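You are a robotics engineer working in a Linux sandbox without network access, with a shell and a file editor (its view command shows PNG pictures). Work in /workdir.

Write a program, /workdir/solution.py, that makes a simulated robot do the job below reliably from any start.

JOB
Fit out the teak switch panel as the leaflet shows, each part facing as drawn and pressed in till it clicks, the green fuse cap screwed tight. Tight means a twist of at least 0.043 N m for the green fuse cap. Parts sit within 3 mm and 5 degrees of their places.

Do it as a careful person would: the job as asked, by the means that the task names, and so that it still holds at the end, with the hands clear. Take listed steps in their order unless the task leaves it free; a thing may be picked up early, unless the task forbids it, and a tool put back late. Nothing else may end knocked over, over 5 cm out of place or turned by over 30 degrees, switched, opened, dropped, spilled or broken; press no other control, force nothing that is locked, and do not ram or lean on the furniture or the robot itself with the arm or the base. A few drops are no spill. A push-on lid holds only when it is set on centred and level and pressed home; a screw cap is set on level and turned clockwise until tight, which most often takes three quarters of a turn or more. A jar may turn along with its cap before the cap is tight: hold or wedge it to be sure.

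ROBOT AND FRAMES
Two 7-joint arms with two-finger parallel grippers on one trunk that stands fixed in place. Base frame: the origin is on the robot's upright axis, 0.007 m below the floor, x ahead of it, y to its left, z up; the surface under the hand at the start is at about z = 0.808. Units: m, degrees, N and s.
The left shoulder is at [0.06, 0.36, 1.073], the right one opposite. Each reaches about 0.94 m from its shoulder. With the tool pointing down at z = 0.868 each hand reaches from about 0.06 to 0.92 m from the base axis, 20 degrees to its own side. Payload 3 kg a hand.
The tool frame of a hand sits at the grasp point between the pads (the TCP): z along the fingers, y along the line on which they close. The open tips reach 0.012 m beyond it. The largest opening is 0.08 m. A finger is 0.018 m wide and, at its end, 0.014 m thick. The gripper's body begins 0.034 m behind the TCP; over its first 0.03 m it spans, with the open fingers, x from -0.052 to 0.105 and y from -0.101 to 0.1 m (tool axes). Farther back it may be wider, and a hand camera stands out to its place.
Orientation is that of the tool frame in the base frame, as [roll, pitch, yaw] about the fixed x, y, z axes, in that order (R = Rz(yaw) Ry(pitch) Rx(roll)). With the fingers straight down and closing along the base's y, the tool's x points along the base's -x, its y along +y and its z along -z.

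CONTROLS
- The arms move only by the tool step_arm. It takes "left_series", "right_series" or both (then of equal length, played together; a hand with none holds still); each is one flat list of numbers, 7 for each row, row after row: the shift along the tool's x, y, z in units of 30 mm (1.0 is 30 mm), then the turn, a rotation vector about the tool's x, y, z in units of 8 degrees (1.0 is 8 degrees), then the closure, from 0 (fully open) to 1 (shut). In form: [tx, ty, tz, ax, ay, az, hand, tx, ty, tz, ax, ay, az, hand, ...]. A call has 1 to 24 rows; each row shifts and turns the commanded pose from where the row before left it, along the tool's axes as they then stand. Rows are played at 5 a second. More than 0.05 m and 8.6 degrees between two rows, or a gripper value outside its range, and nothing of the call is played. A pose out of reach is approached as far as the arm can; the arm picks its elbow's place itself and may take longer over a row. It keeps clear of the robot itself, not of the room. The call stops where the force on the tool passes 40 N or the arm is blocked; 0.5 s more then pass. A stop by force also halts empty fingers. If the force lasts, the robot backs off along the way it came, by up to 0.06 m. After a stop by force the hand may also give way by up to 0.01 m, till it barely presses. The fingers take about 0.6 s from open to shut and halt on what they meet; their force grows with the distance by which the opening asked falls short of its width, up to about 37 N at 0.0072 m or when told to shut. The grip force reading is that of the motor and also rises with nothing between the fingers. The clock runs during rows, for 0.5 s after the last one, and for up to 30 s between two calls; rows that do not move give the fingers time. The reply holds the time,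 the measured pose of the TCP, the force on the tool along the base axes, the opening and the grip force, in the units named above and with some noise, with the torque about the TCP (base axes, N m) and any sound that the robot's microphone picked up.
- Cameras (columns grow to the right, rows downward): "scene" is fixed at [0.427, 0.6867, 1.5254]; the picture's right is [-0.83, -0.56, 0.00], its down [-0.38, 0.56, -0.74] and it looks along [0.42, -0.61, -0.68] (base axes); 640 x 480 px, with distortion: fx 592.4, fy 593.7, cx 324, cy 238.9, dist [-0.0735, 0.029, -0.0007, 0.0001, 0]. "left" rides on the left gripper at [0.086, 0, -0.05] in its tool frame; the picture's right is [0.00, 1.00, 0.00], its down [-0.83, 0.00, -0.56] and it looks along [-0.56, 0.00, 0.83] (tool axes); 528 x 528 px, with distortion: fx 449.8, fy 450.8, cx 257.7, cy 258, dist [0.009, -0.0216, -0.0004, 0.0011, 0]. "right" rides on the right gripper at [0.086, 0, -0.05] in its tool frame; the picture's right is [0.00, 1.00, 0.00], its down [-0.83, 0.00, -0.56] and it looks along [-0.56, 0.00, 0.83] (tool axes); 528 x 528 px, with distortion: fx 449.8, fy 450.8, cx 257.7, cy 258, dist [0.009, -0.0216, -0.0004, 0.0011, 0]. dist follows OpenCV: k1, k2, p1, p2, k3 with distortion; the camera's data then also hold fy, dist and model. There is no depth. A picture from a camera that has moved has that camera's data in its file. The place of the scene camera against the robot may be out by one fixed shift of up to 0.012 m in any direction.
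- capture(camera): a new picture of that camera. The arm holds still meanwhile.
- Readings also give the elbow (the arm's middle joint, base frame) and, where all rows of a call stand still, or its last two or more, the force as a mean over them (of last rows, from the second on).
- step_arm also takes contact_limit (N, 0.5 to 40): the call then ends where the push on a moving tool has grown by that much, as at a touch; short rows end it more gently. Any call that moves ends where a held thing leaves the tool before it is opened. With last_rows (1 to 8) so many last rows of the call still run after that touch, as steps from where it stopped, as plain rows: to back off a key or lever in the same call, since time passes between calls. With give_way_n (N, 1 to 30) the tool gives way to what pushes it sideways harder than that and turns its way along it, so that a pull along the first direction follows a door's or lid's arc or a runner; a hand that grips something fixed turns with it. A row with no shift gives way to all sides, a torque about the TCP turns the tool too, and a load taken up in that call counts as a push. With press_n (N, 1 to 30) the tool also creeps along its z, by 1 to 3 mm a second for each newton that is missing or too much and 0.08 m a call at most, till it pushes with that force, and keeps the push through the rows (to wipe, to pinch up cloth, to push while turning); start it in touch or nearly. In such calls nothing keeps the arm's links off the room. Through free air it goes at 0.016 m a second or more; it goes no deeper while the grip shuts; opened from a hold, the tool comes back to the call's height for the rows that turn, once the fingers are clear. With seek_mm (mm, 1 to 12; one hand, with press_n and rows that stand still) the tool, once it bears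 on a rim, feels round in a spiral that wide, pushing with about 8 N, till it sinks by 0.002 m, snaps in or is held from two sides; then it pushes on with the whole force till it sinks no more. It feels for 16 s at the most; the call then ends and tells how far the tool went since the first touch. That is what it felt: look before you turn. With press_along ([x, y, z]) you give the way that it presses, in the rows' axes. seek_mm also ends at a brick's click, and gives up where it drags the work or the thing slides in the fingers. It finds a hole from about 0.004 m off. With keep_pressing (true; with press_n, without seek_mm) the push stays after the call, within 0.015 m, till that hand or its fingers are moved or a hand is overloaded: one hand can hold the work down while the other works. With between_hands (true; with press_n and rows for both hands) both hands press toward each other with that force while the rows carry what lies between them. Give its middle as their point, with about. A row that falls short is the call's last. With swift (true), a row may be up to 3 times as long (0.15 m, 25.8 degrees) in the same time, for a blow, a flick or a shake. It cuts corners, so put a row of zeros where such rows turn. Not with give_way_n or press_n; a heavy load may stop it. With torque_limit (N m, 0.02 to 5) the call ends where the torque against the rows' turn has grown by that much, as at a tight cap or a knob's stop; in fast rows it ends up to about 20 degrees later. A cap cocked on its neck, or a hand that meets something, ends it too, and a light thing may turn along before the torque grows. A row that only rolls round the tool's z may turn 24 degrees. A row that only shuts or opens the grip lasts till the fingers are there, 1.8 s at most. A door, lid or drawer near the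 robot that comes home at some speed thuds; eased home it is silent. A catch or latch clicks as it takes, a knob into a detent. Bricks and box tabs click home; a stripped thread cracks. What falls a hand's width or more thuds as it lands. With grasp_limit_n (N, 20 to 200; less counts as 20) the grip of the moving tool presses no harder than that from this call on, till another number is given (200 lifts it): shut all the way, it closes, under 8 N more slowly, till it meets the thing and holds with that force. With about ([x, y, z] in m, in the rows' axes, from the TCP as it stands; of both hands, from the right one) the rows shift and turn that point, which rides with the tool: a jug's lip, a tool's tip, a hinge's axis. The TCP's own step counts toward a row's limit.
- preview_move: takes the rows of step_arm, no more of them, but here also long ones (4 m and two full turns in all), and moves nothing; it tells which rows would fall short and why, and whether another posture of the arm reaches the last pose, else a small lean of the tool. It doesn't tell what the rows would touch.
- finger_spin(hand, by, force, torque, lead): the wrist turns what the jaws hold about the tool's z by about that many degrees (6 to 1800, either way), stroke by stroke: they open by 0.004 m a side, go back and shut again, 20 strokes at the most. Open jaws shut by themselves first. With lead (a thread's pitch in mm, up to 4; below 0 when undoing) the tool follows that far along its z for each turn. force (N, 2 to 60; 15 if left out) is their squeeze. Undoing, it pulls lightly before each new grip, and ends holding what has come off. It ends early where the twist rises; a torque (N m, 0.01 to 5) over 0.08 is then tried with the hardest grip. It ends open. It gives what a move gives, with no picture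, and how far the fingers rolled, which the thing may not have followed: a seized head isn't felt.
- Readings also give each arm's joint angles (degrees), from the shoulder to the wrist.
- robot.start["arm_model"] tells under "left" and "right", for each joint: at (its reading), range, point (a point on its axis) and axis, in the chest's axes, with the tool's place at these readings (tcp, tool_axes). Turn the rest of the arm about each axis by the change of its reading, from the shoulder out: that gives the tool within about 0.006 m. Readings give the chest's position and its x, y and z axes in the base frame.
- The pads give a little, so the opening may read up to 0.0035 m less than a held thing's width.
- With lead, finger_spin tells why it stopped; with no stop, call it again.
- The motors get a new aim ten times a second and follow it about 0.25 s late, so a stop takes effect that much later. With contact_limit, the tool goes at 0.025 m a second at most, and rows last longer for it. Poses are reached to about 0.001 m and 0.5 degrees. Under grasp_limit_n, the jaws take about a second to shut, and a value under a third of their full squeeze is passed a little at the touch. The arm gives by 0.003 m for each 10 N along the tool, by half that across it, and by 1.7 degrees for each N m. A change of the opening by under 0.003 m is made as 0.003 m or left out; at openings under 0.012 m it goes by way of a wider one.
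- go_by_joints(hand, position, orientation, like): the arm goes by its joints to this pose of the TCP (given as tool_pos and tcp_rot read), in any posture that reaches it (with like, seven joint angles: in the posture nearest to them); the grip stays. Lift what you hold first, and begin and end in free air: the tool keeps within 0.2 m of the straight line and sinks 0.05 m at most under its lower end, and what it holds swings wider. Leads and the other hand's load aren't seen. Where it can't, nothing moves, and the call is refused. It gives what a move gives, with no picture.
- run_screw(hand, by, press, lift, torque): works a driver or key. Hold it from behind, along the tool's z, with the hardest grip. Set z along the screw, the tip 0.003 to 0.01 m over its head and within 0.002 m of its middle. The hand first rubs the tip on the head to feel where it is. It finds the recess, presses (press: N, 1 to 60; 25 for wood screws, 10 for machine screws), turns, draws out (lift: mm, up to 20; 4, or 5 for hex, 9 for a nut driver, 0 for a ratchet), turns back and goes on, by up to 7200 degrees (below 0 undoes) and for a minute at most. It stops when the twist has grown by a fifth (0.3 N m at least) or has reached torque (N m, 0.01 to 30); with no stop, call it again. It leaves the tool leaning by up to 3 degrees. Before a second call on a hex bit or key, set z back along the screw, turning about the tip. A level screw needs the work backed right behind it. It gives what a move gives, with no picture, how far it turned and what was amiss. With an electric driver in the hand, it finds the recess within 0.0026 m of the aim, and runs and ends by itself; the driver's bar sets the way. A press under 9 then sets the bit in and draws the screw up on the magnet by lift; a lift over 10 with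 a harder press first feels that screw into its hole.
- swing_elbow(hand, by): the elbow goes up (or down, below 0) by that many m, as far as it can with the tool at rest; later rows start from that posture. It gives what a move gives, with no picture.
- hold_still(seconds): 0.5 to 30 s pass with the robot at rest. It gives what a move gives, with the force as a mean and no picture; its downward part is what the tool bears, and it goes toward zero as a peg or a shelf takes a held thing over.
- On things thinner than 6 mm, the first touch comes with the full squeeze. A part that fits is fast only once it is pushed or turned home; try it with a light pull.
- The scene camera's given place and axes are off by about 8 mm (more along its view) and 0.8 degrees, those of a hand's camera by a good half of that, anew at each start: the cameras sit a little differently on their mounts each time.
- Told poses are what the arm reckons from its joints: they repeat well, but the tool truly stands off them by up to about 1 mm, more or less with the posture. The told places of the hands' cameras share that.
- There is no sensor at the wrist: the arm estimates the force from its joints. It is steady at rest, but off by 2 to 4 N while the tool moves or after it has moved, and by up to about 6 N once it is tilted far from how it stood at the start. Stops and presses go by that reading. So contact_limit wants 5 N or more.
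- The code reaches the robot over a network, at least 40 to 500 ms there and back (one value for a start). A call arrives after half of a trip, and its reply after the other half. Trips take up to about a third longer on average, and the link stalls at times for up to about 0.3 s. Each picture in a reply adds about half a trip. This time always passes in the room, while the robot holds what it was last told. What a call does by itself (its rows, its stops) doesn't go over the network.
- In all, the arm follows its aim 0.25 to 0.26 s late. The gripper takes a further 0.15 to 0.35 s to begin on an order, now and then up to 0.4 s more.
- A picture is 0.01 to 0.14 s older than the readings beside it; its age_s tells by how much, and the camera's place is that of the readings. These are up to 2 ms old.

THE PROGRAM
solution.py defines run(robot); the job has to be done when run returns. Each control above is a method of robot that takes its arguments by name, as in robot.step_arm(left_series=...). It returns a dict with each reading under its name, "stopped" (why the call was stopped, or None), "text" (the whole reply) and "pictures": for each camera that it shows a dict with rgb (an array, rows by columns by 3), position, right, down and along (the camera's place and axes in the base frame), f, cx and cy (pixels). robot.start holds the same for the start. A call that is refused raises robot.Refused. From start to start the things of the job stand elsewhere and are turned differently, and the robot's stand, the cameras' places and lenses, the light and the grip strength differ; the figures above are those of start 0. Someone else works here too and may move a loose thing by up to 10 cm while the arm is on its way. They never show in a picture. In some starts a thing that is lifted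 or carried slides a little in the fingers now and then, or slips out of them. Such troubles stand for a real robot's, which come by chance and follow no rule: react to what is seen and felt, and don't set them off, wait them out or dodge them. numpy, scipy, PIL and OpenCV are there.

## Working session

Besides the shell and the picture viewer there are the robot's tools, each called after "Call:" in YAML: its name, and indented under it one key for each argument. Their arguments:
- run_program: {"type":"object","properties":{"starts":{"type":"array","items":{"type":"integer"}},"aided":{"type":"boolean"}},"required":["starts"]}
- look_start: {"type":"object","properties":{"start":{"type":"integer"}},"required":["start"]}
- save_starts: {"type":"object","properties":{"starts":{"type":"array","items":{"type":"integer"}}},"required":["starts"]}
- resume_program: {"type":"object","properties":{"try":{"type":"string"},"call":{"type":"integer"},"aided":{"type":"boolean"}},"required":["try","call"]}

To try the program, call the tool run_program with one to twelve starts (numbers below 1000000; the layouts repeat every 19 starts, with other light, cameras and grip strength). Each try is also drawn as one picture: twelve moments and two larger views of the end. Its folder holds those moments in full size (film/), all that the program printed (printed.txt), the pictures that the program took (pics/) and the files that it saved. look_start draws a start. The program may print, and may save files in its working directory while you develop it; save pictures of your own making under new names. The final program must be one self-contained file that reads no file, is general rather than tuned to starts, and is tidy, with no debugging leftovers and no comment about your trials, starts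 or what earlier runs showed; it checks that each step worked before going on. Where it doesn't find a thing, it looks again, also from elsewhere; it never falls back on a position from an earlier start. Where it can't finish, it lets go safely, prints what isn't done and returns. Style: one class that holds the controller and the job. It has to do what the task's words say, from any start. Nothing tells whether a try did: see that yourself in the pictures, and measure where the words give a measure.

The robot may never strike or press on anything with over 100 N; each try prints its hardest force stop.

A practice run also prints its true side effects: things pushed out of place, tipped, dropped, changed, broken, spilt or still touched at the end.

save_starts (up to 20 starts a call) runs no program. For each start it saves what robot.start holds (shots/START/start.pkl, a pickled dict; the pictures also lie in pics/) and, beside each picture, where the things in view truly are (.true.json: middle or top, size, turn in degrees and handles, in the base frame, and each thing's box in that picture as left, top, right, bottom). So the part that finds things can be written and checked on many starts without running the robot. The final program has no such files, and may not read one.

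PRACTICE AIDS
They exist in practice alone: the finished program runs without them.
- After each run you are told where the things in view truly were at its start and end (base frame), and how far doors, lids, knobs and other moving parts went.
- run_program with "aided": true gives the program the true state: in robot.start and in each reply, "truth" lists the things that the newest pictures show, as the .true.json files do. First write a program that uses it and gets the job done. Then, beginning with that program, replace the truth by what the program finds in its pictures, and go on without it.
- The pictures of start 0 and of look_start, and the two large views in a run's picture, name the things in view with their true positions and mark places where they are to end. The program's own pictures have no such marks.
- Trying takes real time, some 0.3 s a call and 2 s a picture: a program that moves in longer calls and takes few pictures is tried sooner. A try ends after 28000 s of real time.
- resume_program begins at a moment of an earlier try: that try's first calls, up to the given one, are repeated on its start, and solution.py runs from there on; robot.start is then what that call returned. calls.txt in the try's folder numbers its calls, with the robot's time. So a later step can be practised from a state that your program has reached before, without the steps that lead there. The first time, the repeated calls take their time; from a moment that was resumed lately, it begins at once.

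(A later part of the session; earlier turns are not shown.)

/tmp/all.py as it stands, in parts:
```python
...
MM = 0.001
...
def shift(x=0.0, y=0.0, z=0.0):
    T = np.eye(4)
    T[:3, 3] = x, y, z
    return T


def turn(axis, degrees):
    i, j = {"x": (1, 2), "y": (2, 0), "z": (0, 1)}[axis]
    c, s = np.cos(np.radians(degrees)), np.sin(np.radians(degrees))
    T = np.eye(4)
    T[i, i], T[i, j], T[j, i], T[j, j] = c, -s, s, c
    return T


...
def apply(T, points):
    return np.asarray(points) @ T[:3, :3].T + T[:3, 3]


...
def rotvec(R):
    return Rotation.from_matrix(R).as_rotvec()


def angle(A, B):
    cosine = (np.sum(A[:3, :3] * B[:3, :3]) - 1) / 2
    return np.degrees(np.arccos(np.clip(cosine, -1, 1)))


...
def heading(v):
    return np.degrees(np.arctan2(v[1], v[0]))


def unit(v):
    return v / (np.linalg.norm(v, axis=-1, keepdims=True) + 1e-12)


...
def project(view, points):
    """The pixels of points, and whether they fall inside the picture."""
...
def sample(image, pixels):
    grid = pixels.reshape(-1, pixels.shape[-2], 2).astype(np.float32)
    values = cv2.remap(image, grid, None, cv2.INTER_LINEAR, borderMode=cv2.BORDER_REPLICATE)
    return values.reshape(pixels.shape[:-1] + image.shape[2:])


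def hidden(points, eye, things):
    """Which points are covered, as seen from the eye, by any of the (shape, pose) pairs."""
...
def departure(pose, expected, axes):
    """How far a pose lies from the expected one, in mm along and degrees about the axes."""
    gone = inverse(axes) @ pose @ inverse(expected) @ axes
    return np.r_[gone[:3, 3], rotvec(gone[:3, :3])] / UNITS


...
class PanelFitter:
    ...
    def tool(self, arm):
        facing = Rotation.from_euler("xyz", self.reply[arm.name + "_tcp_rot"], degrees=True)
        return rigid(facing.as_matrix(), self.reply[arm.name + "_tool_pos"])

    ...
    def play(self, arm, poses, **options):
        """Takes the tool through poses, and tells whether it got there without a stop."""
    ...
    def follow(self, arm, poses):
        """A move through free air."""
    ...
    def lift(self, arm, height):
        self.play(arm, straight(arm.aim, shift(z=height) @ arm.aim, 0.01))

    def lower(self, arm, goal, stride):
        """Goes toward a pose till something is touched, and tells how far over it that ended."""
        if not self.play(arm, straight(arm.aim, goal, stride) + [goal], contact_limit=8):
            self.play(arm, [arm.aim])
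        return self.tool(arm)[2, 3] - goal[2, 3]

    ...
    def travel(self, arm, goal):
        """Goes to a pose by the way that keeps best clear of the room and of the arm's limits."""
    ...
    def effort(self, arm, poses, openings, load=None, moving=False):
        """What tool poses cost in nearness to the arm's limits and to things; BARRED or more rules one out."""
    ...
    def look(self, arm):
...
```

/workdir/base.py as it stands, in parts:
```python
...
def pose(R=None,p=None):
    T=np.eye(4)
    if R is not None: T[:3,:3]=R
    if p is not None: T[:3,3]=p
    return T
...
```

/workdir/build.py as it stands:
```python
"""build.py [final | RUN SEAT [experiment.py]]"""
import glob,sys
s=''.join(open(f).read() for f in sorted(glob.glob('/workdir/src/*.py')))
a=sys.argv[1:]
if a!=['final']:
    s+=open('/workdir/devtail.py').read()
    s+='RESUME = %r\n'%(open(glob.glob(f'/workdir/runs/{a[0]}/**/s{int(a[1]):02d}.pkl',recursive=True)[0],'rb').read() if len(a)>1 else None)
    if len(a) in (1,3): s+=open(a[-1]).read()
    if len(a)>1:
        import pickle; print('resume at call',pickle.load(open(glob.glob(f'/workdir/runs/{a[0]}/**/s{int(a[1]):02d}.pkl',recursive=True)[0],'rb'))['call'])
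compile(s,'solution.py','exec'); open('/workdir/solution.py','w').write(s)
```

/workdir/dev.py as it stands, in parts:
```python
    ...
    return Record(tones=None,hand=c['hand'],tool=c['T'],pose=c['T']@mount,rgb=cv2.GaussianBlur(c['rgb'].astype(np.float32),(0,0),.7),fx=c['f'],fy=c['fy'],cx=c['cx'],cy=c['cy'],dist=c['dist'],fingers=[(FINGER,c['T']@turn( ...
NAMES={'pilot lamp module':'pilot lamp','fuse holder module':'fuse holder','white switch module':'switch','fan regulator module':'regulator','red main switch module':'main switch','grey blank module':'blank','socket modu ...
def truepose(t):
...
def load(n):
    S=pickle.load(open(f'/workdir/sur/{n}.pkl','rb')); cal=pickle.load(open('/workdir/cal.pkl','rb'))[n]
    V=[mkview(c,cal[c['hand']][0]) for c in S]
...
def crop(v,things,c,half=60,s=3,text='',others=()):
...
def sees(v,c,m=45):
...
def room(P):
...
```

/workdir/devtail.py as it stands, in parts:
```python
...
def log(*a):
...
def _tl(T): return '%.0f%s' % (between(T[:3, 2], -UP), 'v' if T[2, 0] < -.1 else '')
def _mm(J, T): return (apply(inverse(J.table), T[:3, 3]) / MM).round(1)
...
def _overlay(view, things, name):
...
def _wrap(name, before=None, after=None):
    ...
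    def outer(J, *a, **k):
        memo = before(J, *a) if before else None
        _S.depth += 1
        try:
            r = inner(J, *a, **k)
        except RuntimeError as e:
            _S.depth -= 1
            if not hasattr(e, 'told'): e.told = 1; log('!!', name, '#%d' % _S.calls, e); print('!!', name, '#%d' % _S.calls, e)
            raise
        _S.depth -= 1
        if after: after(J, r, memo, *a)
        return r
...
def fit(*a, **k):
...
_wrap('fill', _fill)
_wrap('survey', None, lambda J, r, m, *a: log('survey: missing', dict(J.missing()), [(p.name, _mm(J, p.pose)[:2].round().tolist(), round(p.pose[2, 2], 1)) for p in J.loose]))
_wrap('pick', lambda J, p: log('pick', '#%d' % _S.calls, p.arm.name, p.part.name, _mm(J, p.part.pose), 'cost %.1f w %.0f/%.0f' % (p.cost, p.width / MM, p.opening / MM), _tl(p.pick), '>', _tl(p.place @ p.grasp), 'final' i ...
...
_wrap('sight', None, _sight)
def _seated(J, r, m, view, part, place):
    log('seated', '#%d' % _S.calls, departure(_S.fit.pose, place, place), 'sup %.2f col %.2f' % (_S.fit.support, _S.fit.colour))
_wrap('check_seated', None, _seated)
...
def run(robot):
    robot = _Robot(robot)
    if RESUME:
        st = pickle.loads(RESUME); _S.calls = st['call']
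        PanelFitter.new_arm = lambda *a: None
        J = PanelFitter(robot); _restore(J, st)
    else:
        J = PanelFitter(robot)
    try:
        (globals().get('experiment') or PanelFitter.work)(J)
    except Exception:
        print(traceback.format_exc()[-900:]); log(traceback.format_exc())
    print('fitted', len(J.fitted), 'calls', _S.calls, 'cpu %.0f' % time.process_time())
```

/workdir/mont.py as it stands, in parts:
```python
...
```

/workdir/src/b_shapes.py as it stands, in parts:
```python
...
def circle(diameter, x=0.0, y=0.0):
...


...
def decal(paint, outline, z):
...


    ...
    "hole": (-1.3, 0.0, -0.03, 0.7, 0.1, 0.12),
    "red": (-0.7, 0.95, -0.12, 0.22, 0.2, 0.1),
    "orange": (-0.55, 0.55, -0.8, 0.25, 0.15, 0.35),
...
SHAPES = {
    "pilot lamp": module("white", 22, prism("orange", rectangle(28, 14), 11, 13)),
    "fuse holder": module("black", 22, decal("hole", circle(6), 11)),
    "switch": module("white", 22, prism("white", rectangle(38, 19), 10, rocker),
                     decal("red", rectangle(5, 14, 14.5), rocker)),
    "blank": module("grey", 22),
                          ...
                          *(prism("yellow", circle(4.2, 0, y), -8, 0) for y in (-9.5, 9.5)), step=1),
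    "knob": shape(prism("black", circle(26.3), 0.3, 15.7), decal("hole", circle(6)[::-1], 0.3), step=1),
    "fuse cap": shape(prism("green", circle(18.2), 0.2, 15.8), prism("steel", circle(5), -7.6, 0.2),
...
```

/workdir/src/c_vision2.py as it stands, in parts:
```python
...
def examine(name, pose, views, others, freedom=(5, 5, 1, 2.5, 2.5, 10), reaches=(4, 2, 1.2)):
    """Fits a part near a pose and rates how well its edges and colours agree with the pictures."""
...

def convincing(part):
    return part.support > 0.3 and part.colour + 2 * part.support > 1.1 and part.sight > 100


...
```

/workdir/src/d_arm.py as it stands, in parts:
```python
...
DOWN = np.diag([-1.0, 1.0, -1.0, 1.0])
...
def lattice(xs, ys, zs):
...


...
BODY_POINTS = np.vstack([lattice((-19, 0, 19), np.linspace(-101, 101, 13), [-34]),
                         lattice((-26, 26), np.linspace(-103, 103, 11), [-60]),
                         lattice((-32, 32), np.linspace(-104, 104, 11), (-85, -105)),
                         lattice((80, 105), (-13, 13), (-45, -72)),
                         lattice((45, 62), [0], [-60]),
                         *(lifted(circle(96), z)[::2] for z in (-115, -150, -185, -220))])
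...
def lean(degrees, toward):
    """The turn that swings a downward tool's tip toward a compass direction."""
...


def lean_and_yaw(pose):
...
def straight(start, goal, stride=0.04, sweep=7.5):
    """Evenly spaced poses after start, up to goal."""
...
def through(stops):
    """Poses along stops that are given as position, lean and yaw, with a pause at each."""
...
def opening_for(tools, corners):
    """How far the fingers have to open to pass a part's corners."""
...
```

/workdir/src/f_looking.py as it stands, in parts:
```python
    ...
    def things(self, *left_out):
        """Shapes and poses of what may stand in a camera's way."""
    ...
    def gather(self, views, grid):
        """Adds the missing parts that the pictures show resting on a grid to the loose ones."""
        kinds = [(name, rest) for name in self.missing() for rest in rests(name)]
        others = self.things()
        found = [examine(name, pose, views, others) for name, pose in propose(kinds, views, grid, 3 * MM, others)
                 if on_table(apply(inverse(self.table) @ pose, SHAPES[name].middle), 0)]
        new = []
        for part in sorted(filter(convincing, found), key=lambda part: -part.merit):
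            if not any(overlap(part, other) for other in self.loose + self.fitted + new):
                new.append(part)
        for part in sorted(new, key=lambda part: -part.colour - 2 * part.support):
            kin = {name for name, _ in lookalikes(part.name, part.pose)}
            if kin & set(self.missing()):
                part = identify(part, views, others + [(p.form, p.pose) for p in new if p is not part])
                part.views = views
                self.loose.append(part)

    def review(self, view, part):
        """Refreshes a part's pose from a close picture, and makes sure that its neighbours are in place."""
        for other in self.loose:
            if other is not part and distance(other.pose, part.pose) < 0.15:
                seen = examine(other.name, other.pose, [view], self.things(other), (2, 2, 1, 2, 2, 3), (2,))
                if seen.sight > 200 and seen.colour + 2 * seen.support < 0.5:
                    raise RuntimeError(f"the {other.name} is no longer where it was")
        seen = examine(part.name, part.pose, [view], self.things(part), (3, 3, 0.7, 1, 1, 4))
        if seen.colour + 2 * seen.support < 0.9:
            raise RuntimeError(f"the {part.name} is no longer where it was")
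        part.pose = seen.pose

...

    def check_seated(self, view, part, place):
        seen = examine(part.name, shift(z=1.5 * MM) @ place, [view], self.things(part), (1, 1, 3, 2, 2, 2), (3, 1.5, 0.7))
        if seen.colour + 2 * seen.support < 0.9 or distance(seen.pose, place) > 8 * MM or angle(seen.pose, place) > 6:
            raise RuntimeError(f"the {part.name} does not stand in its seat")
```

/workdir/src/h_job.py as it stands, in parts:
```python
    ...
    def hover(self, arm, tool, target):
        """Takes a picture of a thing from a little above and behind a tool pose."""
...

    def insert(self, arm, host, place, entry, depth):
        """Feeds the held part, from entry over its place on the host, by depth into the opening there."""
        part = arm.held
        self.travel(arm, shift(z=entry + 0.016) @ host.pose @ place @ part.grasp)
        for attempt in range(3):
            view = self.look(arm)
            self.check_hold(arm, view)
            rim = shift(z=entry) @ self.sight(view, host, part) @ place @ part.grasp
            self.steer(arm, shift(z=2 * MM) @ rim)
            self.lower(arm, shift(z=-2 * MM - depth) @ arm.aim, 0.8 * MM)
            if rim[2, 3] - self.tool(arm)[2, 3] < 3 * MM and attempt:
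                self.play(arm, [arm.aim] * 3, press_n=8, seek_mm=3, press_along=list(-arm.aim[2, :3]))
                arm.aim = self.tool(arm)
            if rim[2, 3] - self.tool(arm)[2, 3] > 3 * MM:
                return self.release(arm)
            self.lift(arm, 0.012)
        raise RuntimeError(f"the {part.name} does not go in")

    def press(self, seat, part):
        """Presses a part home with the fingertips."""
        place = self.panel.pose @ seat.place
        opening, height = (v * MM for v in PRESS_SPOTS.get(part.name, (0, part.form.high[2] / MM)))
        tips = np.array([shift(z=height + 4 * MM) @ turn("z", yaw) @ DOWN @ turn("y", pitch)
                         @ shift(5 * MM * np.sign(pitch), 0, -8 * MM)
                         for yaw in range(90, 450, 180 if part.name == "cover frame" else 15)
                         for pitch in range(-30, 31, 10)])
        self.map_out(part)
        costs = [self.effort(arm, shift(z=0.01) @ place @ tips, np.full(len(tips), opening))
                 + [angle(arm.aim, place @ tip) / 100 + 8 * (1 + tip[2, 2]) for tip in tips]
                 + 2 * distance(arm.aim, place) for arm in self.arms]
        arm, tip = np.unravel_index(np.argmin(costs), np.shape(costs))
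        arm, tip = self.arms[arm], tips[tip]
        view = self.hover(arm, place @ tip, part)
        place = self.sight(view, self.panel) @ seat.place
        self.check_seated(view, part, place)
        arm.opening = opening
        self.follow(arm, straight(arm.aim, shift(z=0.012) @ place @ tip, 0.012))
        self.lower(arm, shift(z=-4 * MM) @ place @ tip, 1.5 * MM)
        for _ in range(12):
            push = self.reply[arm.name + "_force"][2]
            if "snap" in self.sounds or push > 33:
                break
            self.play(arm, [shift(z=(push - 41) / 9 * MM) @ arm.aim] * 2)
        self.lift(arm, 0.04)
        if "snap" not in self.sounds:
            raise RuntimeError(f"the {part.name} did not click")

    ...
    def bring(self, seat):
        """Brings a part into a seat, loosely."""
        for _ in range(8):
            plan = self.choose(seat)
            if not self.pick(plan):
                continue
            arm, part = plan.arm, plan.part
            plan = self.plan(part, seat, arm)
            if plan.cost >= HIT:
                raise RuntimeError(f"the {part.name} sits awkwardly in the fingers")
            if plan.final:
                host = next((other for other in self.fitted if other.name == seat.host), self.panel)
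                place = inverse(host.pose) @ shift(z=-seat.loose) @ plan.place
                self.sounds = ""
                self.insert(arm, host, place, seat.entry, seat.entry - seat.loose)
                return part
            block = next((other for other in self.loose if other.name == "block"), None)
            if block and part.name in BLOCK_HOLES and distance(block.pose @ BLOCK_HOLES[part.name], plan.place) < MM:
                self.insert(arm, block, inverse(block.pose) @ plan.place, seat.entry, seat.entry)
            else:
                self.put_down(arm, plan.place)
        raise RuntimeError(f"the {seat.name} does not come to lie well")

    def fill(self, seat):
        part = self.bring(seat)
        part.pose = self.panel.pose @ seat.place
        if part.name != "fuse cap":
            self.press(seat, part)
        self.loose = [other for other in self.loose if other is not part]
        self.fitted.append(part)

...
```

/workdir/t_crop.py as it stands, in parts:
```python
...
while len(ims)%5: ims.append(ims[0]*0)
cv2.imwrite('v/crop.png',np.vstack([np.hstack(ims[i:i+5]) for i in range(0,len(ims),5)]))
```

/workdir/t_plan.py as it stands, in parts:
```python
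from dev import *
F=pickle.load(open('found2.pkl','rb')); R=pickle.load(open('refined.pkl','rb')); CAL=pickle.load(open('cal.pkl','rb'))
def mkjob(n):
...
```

View /workdir/v/m.png

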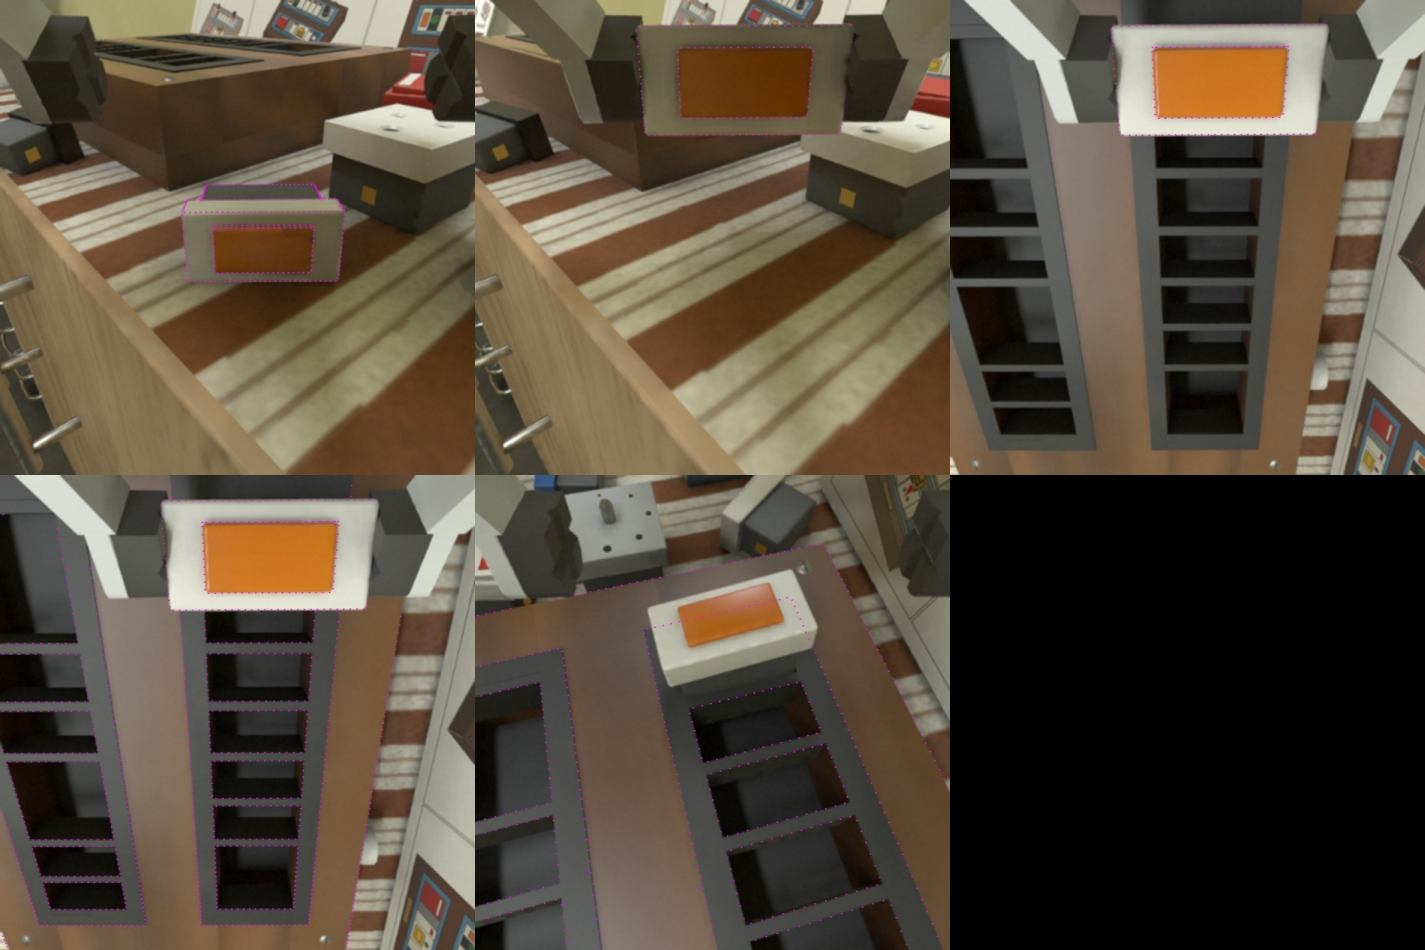

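```bash
cd /workdir && python - <<'E'
from dev import *
F=pickle.load(open('found2.pkl','rb'))
acc={}
for n in range(0,19):
    V,cal,tr=load(n); G,fixed=room(cal['right'][1])
    allp=[(SHAPES[k],p) for k,p in F[n]]
    for k,p in F[n]:
        if k in ('pilot lamp','fuse holder','blank','bell push'):
            for sg in (1,-1):
                g=np.array([[[sg*19.05,y,z] for y in np.linspace(-9,9,72)] for z in np.linspace(0,-22,88)])*MM
                for v in V:
                    c=apply(p,g.mean((0,1)))
                    if sees(v,c,20) and unit(v.pose[:3,3]-c)@p[:3,0]*sg>.45 and not hidden(apply(p,g[20::20,::20].reshape(-1,3)),v.pose[:3,3],allp+fixed+v.fingers).any():
                        acc.setdefault((k,n),{})[sg]=sample(v.rgb,project(v,apply(p,g))[0])
ims=[]
for (k,n),d in sorted(acc.items()):
    if len(d)==2:
        im=np.clip(np.vstack([d[1],d[-1]])[...,::-1]*2,0,255).astype(np.uint8).copy(); cv2.putText(im,k[:5]+str(n),(1,10),0,.4,(0,255,255)); ims.append(cv2.copyMakeBorder(im,0,6,0,3,0))
print(len(ims),len(acc))
while len(ims)%14: ims.append(ims[0]*0)
cv2.imwrite('v/crop.png',np.vstack([np.hstack(ims[i:i+14]) for i in range(0,len(ims),14)]))
E
```

```text
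5 39
```

View /workdir/v/crop.png

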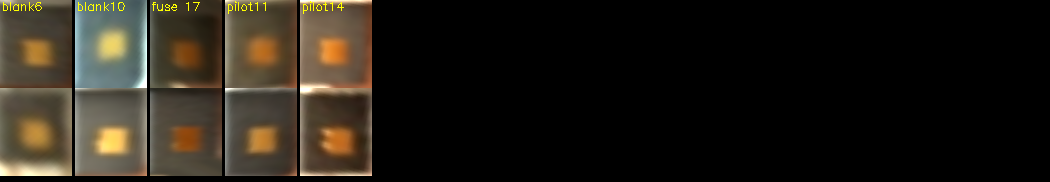

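```bash
cd /workdir && python - <<'E'
p='src/f_looking.py'; s=open(p).read()
a=s.index('    def check_seated')
s=s[:a]+'''    def check_seated(self, view, part, place, entry):
        """Measures how a part stands over its place."""
        others = self.things(part)
        seen = max((examine(part.name, shift(z=z) @ place, [view], others, (1, 1, 2, 2, 2, 2), (2, 1, 0.7))
                    for z in np.arange(MM, entry, 2 * MM)), key=rating)
        if rating(seen) < 0.9 or angle(seen.pose, place) > 8:
            raise RuntimeError(f"the {part.name} does not stand in its seat")
        part.pose = seen.pose
        return seen

'''
s=s.replace('seen.colour + 2 * seen.support','rating(seen)').replace('key=lambda part: -part.colour - 2 * part.support','key=rating, reverse=True')
open(p,'w').write(s)
p='src/c_vision2.py'; s=open(p).read()
s=s.replace('''def convincing(part):
    return part.support > 0.3 and part.colour + 2 * part.support > 1.1''','''def rating(part):
    return part.colour + 2 * part.support


def convincing(part):
    return part.support > 0.3 and rating(part) > 1.1''')
open(p,'w').write(s)
p='src/b_shapes.py'; s=open(p).read()
s=s.replace('decal("hole", circle(6)[::-1], 0.3)','decal("bore", circle(6)[::-1], 0.3)').replace('''    "red": (''','''    "bore": (-2.2, 0.0, -0.03, 0.25, 0.1, 0.12),
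    "red": (''')
open(p,'w').write(s)
p='src/h_job.py'; s=open(p).read()
s=s.replace('''        self.check_seated(view, part, place)
        arm.opening = opening
        self.follow(arm, straight(arm.aim, shift(z=0.012) @ place @ tip, 0.012))
''','''        self.check_seated(view, part, place, seat.entry)
        arm.opening = opening
        self.follow(arm, straight(arm.aim, shift(z=0.008 + part.pose[2, 3] - place[2, 3]) @ place @ tip, 0.01))
''')
s=s.replace('''    def insert(self, arm, host, place, entry, depth):
        """Feeds the held part, from entry over its place on the host, by depth into the opening there."""
        part = arm.held
''','''    def insert(self, arm, host, place, entry):
        """Feeds the held part in from entry over its place on the host, as deep as the hand has room."""
        part = arm.held
        depths = np.arange(4 * MM, entry, MM / 2)
        tools = np.array([shift(z=entry - depth) for depth in depths]) @ host.pose @ place @ part.grasp
        costs = self.effort(arm, tools, np.full(len(tools), opening_for(part.grasp, part.form.corners)))
        depth = depths[costs < costs[0] + 1].max(initial=depths[0])
''')
s=s.replace('seat.entry, seat.entry - seat.loose)','seat.entry)').replace('seat.entry, seat.entry)','seat.entry)')
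s=s.replace('''        part.pose = self.panel.pose @ seat.place
        if part.name != "fuse cap":
            self.press(seat, part)
''','''        if part.name != "fuse cap":
            self.press(seat, part)
        part.pose = self.panel.pose @ seat.place
''')
s=s.replace('view = self.hover(arm, place @ tip, part)','view = self.hover(arm, shift(z=part.pose[2, 3] - place[2, 3]) @ place @ tip, part)')
open(p,'w').write(s)
p='devtail.py'; s=open(p).read()
s=s.replace('''def _seated(J, r, m, view, part, place):
    log('seated', '#%d' % _S.calls, departure(_S.fit.pose, place, place), 'sup %.2f col %.2f' % (_S.fit.support, _S.fit.colour))''','''def _seated(J, r, m, view, part, place, *a):
    log('seated', '#%d' % _S.calls, departure(r.pose, place, place), 'sup %.2f col %.2f' % (r.support, r.colour))
    _overlay(view, [(part.form, part.pose, J.things(part))], 'seated')''')
s=s.replace("[(p.name, _mm(J, p.pose)[:2].round().tolist(), round(p.pose[2, 2], 1)) for p in J.loose]","'; '.join('%s %.0f,%.0f %.1f' % (p.name[:8], *_mm(J, p.pose)[:2], p.pose[2, 2]) for p in J.loose)")
s=s.replace('''    except Exception:
        print(traceback.format_exc()[-900:]); log(traceback.format_exc())''','''    except RuntimeError as e:
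        print('ended:', e)
    except Exception:
        print(traceback.format_exc()[-700:])''')
open(p,'w').write(s)
E
python build.py 010_start17 0
```

```text
resume at call 51
```

Call:
resume_program:
  try: "010_start17"
  call: 51

```text
start 17: the program ran to its end; ended at 231 s after 50 calls; force stops 1, the hardest at 40 N; side effects: sb fuse is still touched; picture: runs/011_start17/film.png
truly, at the start (base frame, m): pilot lamp module middle [0.593, -0.132, 0.819], turned 44.0 degrees; fuse holder module middle [0.579, 0.023, 0.819], turned -173.0 degrees; white switch module middle [0.668, 0.221, 0.827], turned -111.0 degrees; white switch module middle [0.639, 0.282, 0.819], turned 79.0 degrees; white switch module middle [0.817, 0.221, 0.819], turned -57.0 degrees; white switch module middle [0.748, 0.38, 0.819], turned 85.0 degrees; fan regulator module middle [0.737, 0.223, 0.83], turned -98.0 degrees; red main switch module middle [0.733, -0.127, 0.827], turned 15.0 degrees; grey blank module middle [0.872, 0.403, 0.819], turned 58.0 degrees; white switch module middle [0.632, -0.211, 0.819], turned 116.0 degrees; socket module middle [0.661, -0.146, 0.825], turned 81.0 degrees; white switch module middle [0.577, -0.311, 0.819], turned 80.0 degrees; blue bell push module middle [0.725, 0.293, 0.819], turned -15.0 degrees; blue cover frame middle [0.896, 0.293, 0.813], turned -6.0 degrees; blue cover frame middle [0.825, -0.229, 0.813], turned -2.0 degrees; green fuse cap middle [0.633, -0.315, 0.817], turned 180.0 degrees
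truly, at the end (base frame, m): pilot lamp module middle [0.758, 0.124, 0.85], turned 84.0 degrees; fuse holder module middle [0.664, 0.348, 0.842], turned 114.0 degrees; white switch module middle [0.668, 0.221, 0.827], turned -111.0 degrees; white switch module middle [0.639, 0.282, 0.819], turned 79.0 degrees; white switch module middle [0.817, 0.221, 0.819], turned -57.0 degrees; white switch module middle [0.748, 0.38, 0.819], turned 85.0 degrees; fan regulator module middle [0.737, 0.223, 0.83], turned -98.0 degrees; red main switch module middle [0.733, -0.127, 0.827], turned 15.0 degrees; grey blank module middle [0.872, 0.403, 0.819], turned 58.0 degrees; white switch module middle [0.632, -0.211, 0.819], turned 116.0 degrees; socket module middle [0.661, -0.146, 0.825], turned 81.0 degrees; white switch module middle [0.577, -0.311, 0.819], turned 80.0 degrees; blue bell push module middle [0.725, 0.293, 0.819], turned -15.0 degrees; blue cover frame middle [0.896, 0.293, 0.813], turned -6.0 degrees; blue cover frame middle [0.825, -0.229, 0.813], turned -2.0 degrees; green fuse cap middle [0.633, -0.315, 0.817], turned 180.0 degrees
!! put_down #101 the left arm was stopped: stopped in row 2 (left hand): the force on the tool passed its limit at 40 N (the readings are from after the stop); the commanded pose is now the measured one
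ended: the left arm was stopped: stopped in row 2 (left hand): the force on the tool passed its limit at 40 N (the readings are from after the stop); the commanded pose is now the measured one
fitted 1 calls 101 cpu 6
```

```bash
cd /workdir/runs/011_start17 && cat log.txt | cut -c1-250 | head -60 && python ../../mont.py ../../v/m.png 3 0.5 $(ls o*.jpg | tail -3); tail -4 calls.txt | cut -c1-300
```

```text
== seat 0 pilot lamp #51 cpu 1
 pick #51 left pilot lamp [-100.  -194.4   10.8] cost 3.6 w 45/54 25v > 60 final tcp [0.  5.2 8.5]
  review #56 pilot lamp [ 1.3  1.   0.1 -1.1  0.1 -0. ] sup 0.56 col 0.32
  #58  l {'contact_limit': 8} [ 585.1 -139.7  825.7] F [-1.4  1.6  0.3] op 54.0 | 
  hold #61 [ 0.7 -0.1 -0.2 -0.1  0.8 -0.2] sup 0.55 n 155 op 44.8
 insert #61 59
  hold #64 [ 0.5  0.  -0.4  0.1 -0.2  0. ] sup 0.64 n 134 op 44.8
  sight panel [0.18, 0.85, 0.17, 0.04, 0.04, 0.04] sup 0.86 n 735
  steer #70 [759.4 129.9 885.7] [0.56, -0.39, 0.03, -0.31, -0.19, -0.04]
  #71  l {'contact_limit': 8} [759.4 129.1 875. ] F [-1.4  0.1  2.5] op 44.8 | stopped in row 19 (left hand): the force on the tool changed by as much as was asked; the commanded pose now lies on the row's line, as far along as the tool got
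 press #74
  sight panel [0.21, 0.42, 0.18, -0.0, 0.0, 0.04] sup 0.75 n 420
  seated #76 [-1.5  0.5 12.5  2.5 -4.5  0.4] sup 0.77 col 0.80
  #78  l {'contact_limit': 8} [758.2 121.6 894.5] F [-0.3  1.4 -0.1] op 0.0 | stopped in row 9 (left hand): the force on the tool changed by as much as was asked; the commanded pose now lies on the row's line, as far along as the tool got
  #82  l {} [759.4 121.7 887.9] F [-1.7  0.4 11.6] op 0.0 | 
  #83  l {} [759.4 121.8 887. ] F [-1.2  0.6 12.7] op 0.0 | 
  #84  l {} [759.9 121.8 884.5] F [-1.2  1.7 13.3] op 0.0 | 
  #85  l {} [759.3 121.3 881.2] F [-1.1  1.1 13.2] op 0.0 | heard: snap
== seat 1 fuse holder #86 cpu 2
 pick #86 left fuse holder [-120.5  -36.5   10.3] cost 6.1 w 45/54 2 > 80 [-75.7 296.2  22. ] tcp [0.  9.6 3.6]
  review #90 fuse holder [-0.4  0.3  0.4  0.2 -1.   0.1] sup 0.67 col 0.35
  #92  l {'contact_limit': 8} [586.6  23.1 829.2] F [-2.5  0.7 -1.2] op 54.0 | 
  hold #95 [ 0.9 -0.1 -1.  -0.   0.   0.6] sup 0.47 n 171 op 44.4
 put #95 [-75.7 296.2  22. ] up 1.0 80
  hold #99 [-0.   0.   0.   0.1  0.2  0.1] sup 0.59 n 170 op 44.4
  #100  l {} [659.2 356.  851.4] F [-1.9 -0.2 21.9] op 44.4 | 
  #101  l {} [660.1 356.  850.9] F [-2.4  0.3  8.1] op 44.4 | stopped in row 2 (left hand): the force on the tool passed its limit at 40 N (the readings are from after the stop); the commanded pose is now the measured one
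 !! put_down #101 the left arm was stopped: stopped in row 2 (left hand): the force on the tool passed its limit at 40 N (the readings are from after the stop); the commanded pose is now the measured one
98 227.2 s step_arm
99 227.5 s capture
100 229.3 s step_arm
101 230.6 s step_arm
```

View /workdir/runs/011_start17/film.png

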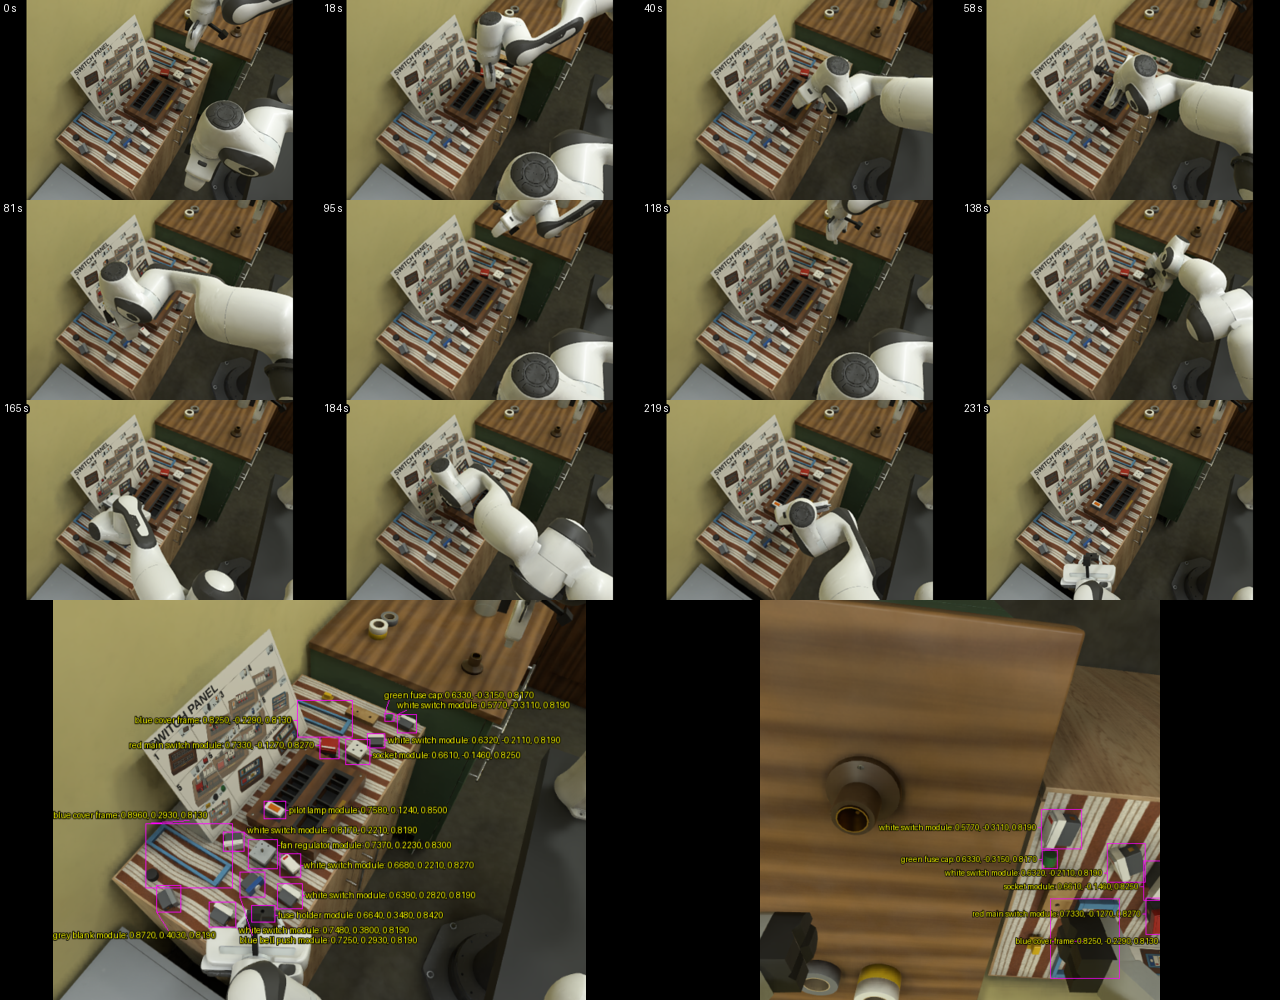

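View /workdir/v/m.png

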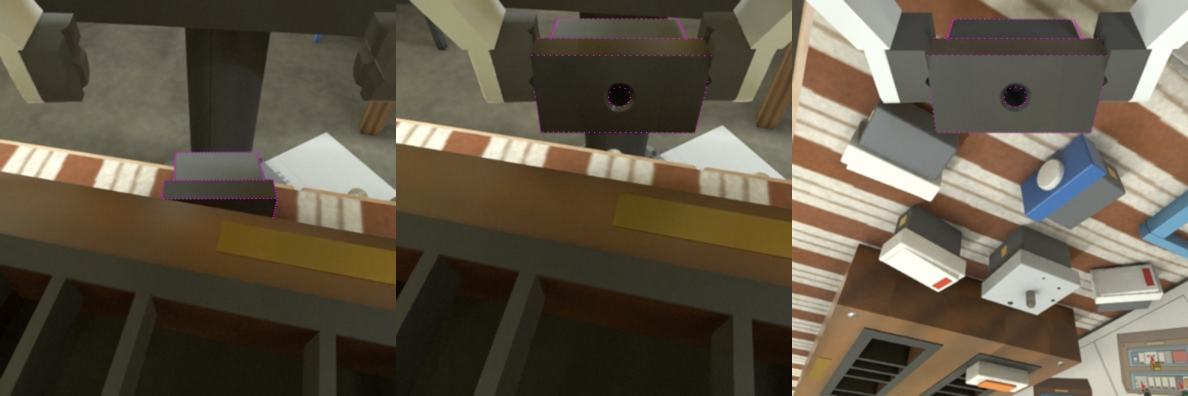

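```bash
cd /workdir && cat > x_touch.py <<'E'
def experiment(J):
    arm=J.arms[0]; ahead=heading(J.table[:,0]); arm.opening=0
    for tilt,y in ((40,.06),(50,.06),(60,.06),(70,.06),(80,.06),(88,.06),(80,-.06),(80,-.085),(-25,.02),(-35,.02)):
        T=shift(*apply(J.panel.pose,[-.0,y,0]))@lean(abs(tilt),ahead+90)@turn('z',ahead+90+(180 if tilt>0 else 0))@DOWN
        J.travel(arm,shift(z=.07)@T)
        f0=np.array(J.reply['right_force']); t0=np.array(J.reply['right_torque'])
        J.lower(arm,T,1.2*MM)
        h=J.tool(arm)[2,3]-T[2,3]
        J.play(arm,[shift(z=-.002)@arm.aim]*3)
        f=np.array(J.reply['right_force'])-f0; t=np.array(J.reply['right_torque'])-t0
        print(tilt,y,_tl(J.tool(arm)),'h %.1f %.1f'%(h/MM,(J.tool(arm)[2,3]-T[2,3])/MM),f,'arm mm',np.array([-t[1],t[0]])/f[2]/MM,J.reply['right_joint angles'])
        if tilt in (60,80) and y>0: J.robot.capture(camera='scene')
        J.lift(arm,.04)
E
python build.py 010_start17 0 x_touch.py
```

```text
resume at call 51
```

Call:
resume_program:
  try: "010_start17"
  call: 51

```text
start 17: the program ran to its end; ended at 297 s after 65 calls; force stops 0; side effects: none; picture: runs/012_start17/film.png
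truly, at the start (base frame, m): pilot lamp module middle [0.593, -0.132, 0.819], turned 44.0 degrees; fuse holder module middle [0.579, 0.023, 0.819], turned -173.0 degrees; white switch module middle [0.668, 0.221, 0.827], turned -111.0 degrees; white switch module middle [0.639, 0.282, 0.819], turned 79.0 degrees; white switch module middle [0.817, 0.221, 0.819], turned -57.0 degrees; white switch module middle [0.748, 0.38, 0.819], turned 85.0 degrees; fan regulator module middle [0.737, 0.223, 0.83], turned -98.0 degrees; red main switch module middle [0.733, -0.127, 0.827], turned 15.0 degrees; grey blank module middle [0.872, 0.403, 0.819], turned 58.0 degrees; white switch module middle [0.632, -0.211, 0.819], turned 116.0 degrees; socket module middle [0.661, -0.146, 0.825], turned 81.0 degrees; white switch module middle [0.577, -0.311, 0.819], turned 80.0 degrees; blue bell push module middle [0.725, 0.293, 0.819], turned -15.0 degrees; blue cover frame middle [0.896, 0.293, 0.813], turned -6.0 degrees; blue cover frame middle [0.825, -0.229, 0.813], turned -2.0 degrees; green fuse cap middle [0.633, -0.315, 0.817], turned 180.0 degrees
truly, at the end (base frame, m): pilot lamp module middle [0.593, -0.132, 0.819], turned 44.0 degrees; fuse holder module middle [0.579, 0.023, 0.819], turned -173.0 degrees; white switch module middle [0.668, 0.221, 0.827], turned -111.0 degrees; white switch module middle [0.639, 0.282, 0.819], turned 79.0 degrees; white switch module middle [0.817, 0.221, 0.819], turned -57.0 degrees; white switch module middle [0.748, 0.38, 0.819], turned 85.0 degrees; fan regulator module middle [0.737, 0.223, 0.83], turned -98.0 degrees; grey blank module middle [0.872, 0.403, 0.819], turned 58.0 degrees; socket module middle [0.661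, -0.146, 0.825], turned 81.0 degrees; white switch module middle [0.577, -0.311, 0.819], turned 80.0 degrees; blue bell push module middle [0.725, 0.293, 0.819], turned -15.0 degrees; blue cover frame middle [0.896, 0.293, 0.813], turned -6.0 degrees; blue cover frame middle [0.825, -0.229, 0.813], turned -2.0 degrees; black regulator knob middle [0.937, 0.373, 0.816], turned 18.0 degrees; teak switch panel middle [0.715, 0.047, 0.831], turned -96.0 degrees; switch panel leaflet middle [0.912, 0.028, 0.952], turned -96.0 degrees
40 0.06 40 h 14.2 14.2 [-2.5 -1.5  4. ] arm mm [12.5 50. ] [18.2, 53.5, 19.5, 78.1, 35.1, 31.6, 94.9]
50 0.06 50 h 13.7 13.6 [0.1 0.3 5.1] arm mm [ 13.7 -21.6] [11.7, 55.9, 28.1, 79.3, 44.4, 28.2, 82.4]
60 0.06 59 h 22.4 22.0 [0.2 0.3 4.3] arm mm [ 7.  -4.7] [4.7, 58.3, 36.6, 80.9, 53.2, 27.8, 69.6]
70 0.06 70 h 33.7 33.4 [-0.6 -0.4  7.1] arm mm [ 16.9 -50.7] [-1.6, 62.1, 44.5, 81.1, 60.9, 29.6, 57.5]
80 0.06 80 h 44.1 44.0 [-1.9  2.4  5. ] arm mm [ -6. -42.] [-6.6, 66.8, 50.3, 80.5, 66.4, 34.2, 47.7]
88 0.06 88 h 50.8 50.6 [-1.1 -1.   4.8] arm mm [-52.1 -35.4] [-9.5, 70.4, 53.8, 80.3, 69.9, 38.0, 41.3]
80 -0.06 80 h 42.2 41.9 [-1.1 -1.   7. ] arm mm [  4.3 -57.1] [-21.9, 58.6, 49.7, 96.2, 67.4, 40.5, 43.2]
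80 -0.085 80 h 27.3 26.9 [-0.2 -1.3  4. ] arm mm [ 15.  -57.5] [-24.2, 59.1, 48.7, 97.8, 67.6, 42.6, 40.6]
-25 0.02 25v h 14.2 14.1 [-1.7 -0.6  3.3] arm mm [  6.1 -15.2] [5.3, 54.8, 33.7, 80.6, -8.2, 36.9, -55.0]
-35 0.02 35v h 14.3 14.3 [0.3 0.4 3.6] arm mm [-66.7  13.9] [-1.3, 57.0, 40.4, 85.1, -3.3, 28.8, -62.9]
fitted 0 calls 116 cpu 1
```

```bash
cd /workdir/runs/012_start17 && ls pics film | tr '\n' ' ' | cut -c1-600; python - <<'E'
import cv2,glob,numpy as np
fs=sorted(glob.glob('pics/*scene.png'))[-2:]
ims=[cv2.resize(cv2.imread(f)[60:330,230:560],None,fx=2,fy=2,interpolation=cv2.INTER_CUBIC) for f in fs]
cv2.imwrite('/workdir/v/m.png',np.hstack(ims))
E
```

```text
film: 00_118s.png 01_129s.png 02_149s.png 03_157s.png 04_178s.png 05_187s.png 06_206s.png 07_217s.png 08_241s.png 09_256s.png 10_290s.png 11_297s.png  pics: 068_right.json 068_right.png 093_scene.json 093_scene.png 107_scene.json 107_scene.png 
```

View /workdir/v/m.png

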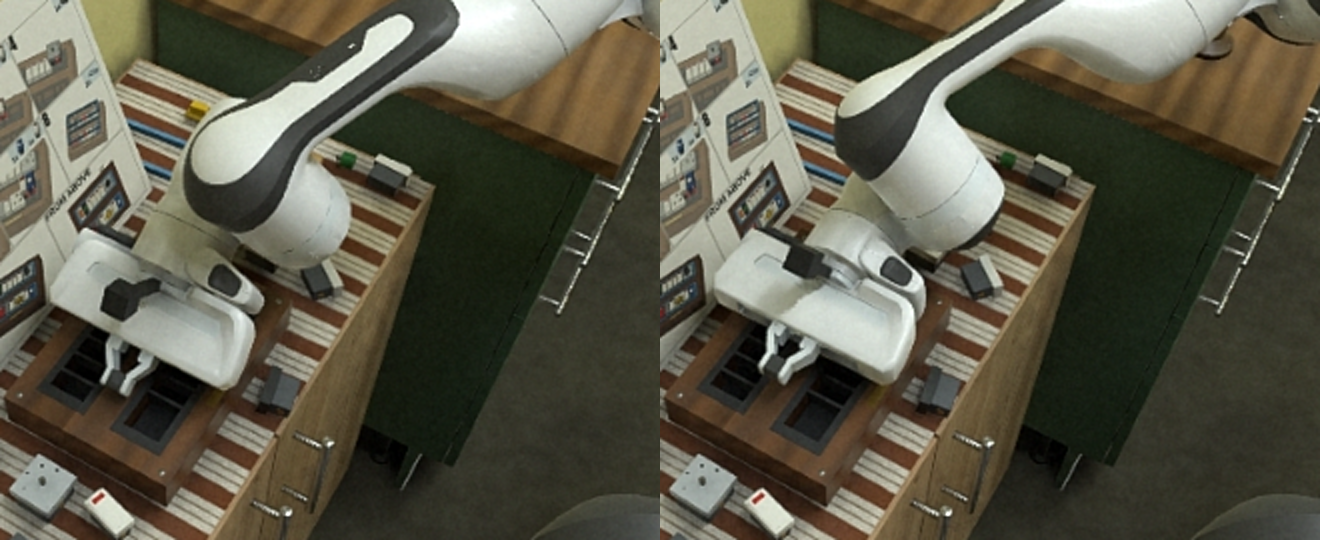

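```bash
cd /workdir && cat > x_see.py <<'E'
def experiment(J):
    r,l=J.arms; out=[]
    J.travel(l,l.home)
    for yaw in (90,0,-90):
        J.follow(r,through([np.r_[r.aim[:3,3],*lean_and_yaw(r.aim)],np.r_[.55,-.1,1.03,0,0,0,yaw]]))
        if yaw==90: J.follow(l,through([np.r_[l.aim[:3,3],*lean_and_yaw(l.aim)],np.r_[.55,.17,1.16,*rotvec(lean(50,-90)[:3,:3]),-90]]))
        v=J.look(l)
        im=np.clip(v.rgb[...,::-1],0,255).astype(np.uint8).copy()
        for a in project(v,apply(J.tool(r),np.vstack([BODY_POINTS,lattice((-52,-27),(-12.5,12.5),(-45.5,-70.5))])))[0]: cv2.circle(im,tuple(a.round().astype(int)),1,(255,0,255),-1)
        out.append(im[::-1,::-1])
    cv2.imwrite('hand.png',np.hstack(out))
E
python build.py 010_start17 0 x_see.py
```

```text
resume at call 51
```

Call:
resume_program:
  try: "010_start17"
  call: 51

```text
start 17: the program ran to its end; ended at 139 s after 8 calls; force stops 0; side effects: none; picture: runs/013_start17/film.png
truly, at the start (base frame, m): pilot lamp module middle [0.593, -0.132, 0.819], turned 44.0 degrees; fuse holder module middle [0.579, 0.023, 0.819], turned -173.0 degrees; white switch module middle [0.668, 0.221, 0.827], turned -111.0 degrees; white switch module middle [0.639, 0.282, 0.819], turned 79.0 degrees; white switch module middle [0.817, 0.221, 0.819], turned -57.0 degrees; white switch module middle [0.748, 0.38, 0.819], turned 85.0 degrees; fan regulator module middle [0.737, 0.223, 0.83], turned -98.0 degrees; red main switch module middle [0.733, -0.127, 0.827], turned 15.0 degrees; grey blank module middle [0.872, 0.403, 0.819], turned 58.0 degrees; white switch module middle [0.632, -0.211, 0.819], turned 116.0 degrees; socket module middle [0.661, -0.146, 0.825], turned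 81.0 degrees; white switch module middle [0.577, -0.311, 0.819], turned 80.0 degrees; blue bell push module middle [0.725, 0.293, 0.819], turned -15.0 degrees; blue cover frame middle [0.896, 0.293, 0.813], turned -6.0 degrees; blue cover frame middle [0.825, -0.229, 0.813], turned -2.0 degrees; green fuse cap middle [0.633, -0.315, 0.817], turned 180.0 degrees
truly, at the end (base frame, m): pilot lamp module middle [0.593, -0.132, 0.819], turned 44.0 degrees; white switch module middle [0.668, 0.221, 0.827], turned -111.0 degrees; white switch module middle [0.639, 0.282, 0.819], turned 79.0 degrees; white switch module middle [0.817, 0.221, 0.819], turned -57.0 degrees; white switch module middle [0.748, 0.38, 0.819], turned 85.0 degrees; fan regulator module middle [0.737, 0.223, 0.83], turned -98.0 degrees; red main switch module middle [0.733, -0.127, 0.827], turned 15.0 degrees; grey blank module middle [0.872, 0.403, 0.819], turned 58.0 degrees; white switch module middle [0.632, -0.211, 0.819], turned 116.0 degrees; socket module middle [0.661, -0.146, 0.825], turned 81.0 degrees; white switch module middle [0.577, -0.311, 0.819], turned 80.0 degrees; blue bell push module middle [0.725, 0.293, 0.819], turned -15.0 degrees; blue cover frame middle [0.896, 0.293, 0.813], turned -6.0 degrees; blue cover frame middle [0.825, -0.229, 0.813], turned -2.0 degrees; green fuse cap middle [0.633, -0.315, 0.817], turned 180.0 degrees; black regulator knob middle [0.937, 0.373, 0.816], turned 18.0 degrees
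fitted 0 calls 59 cpu 1
```

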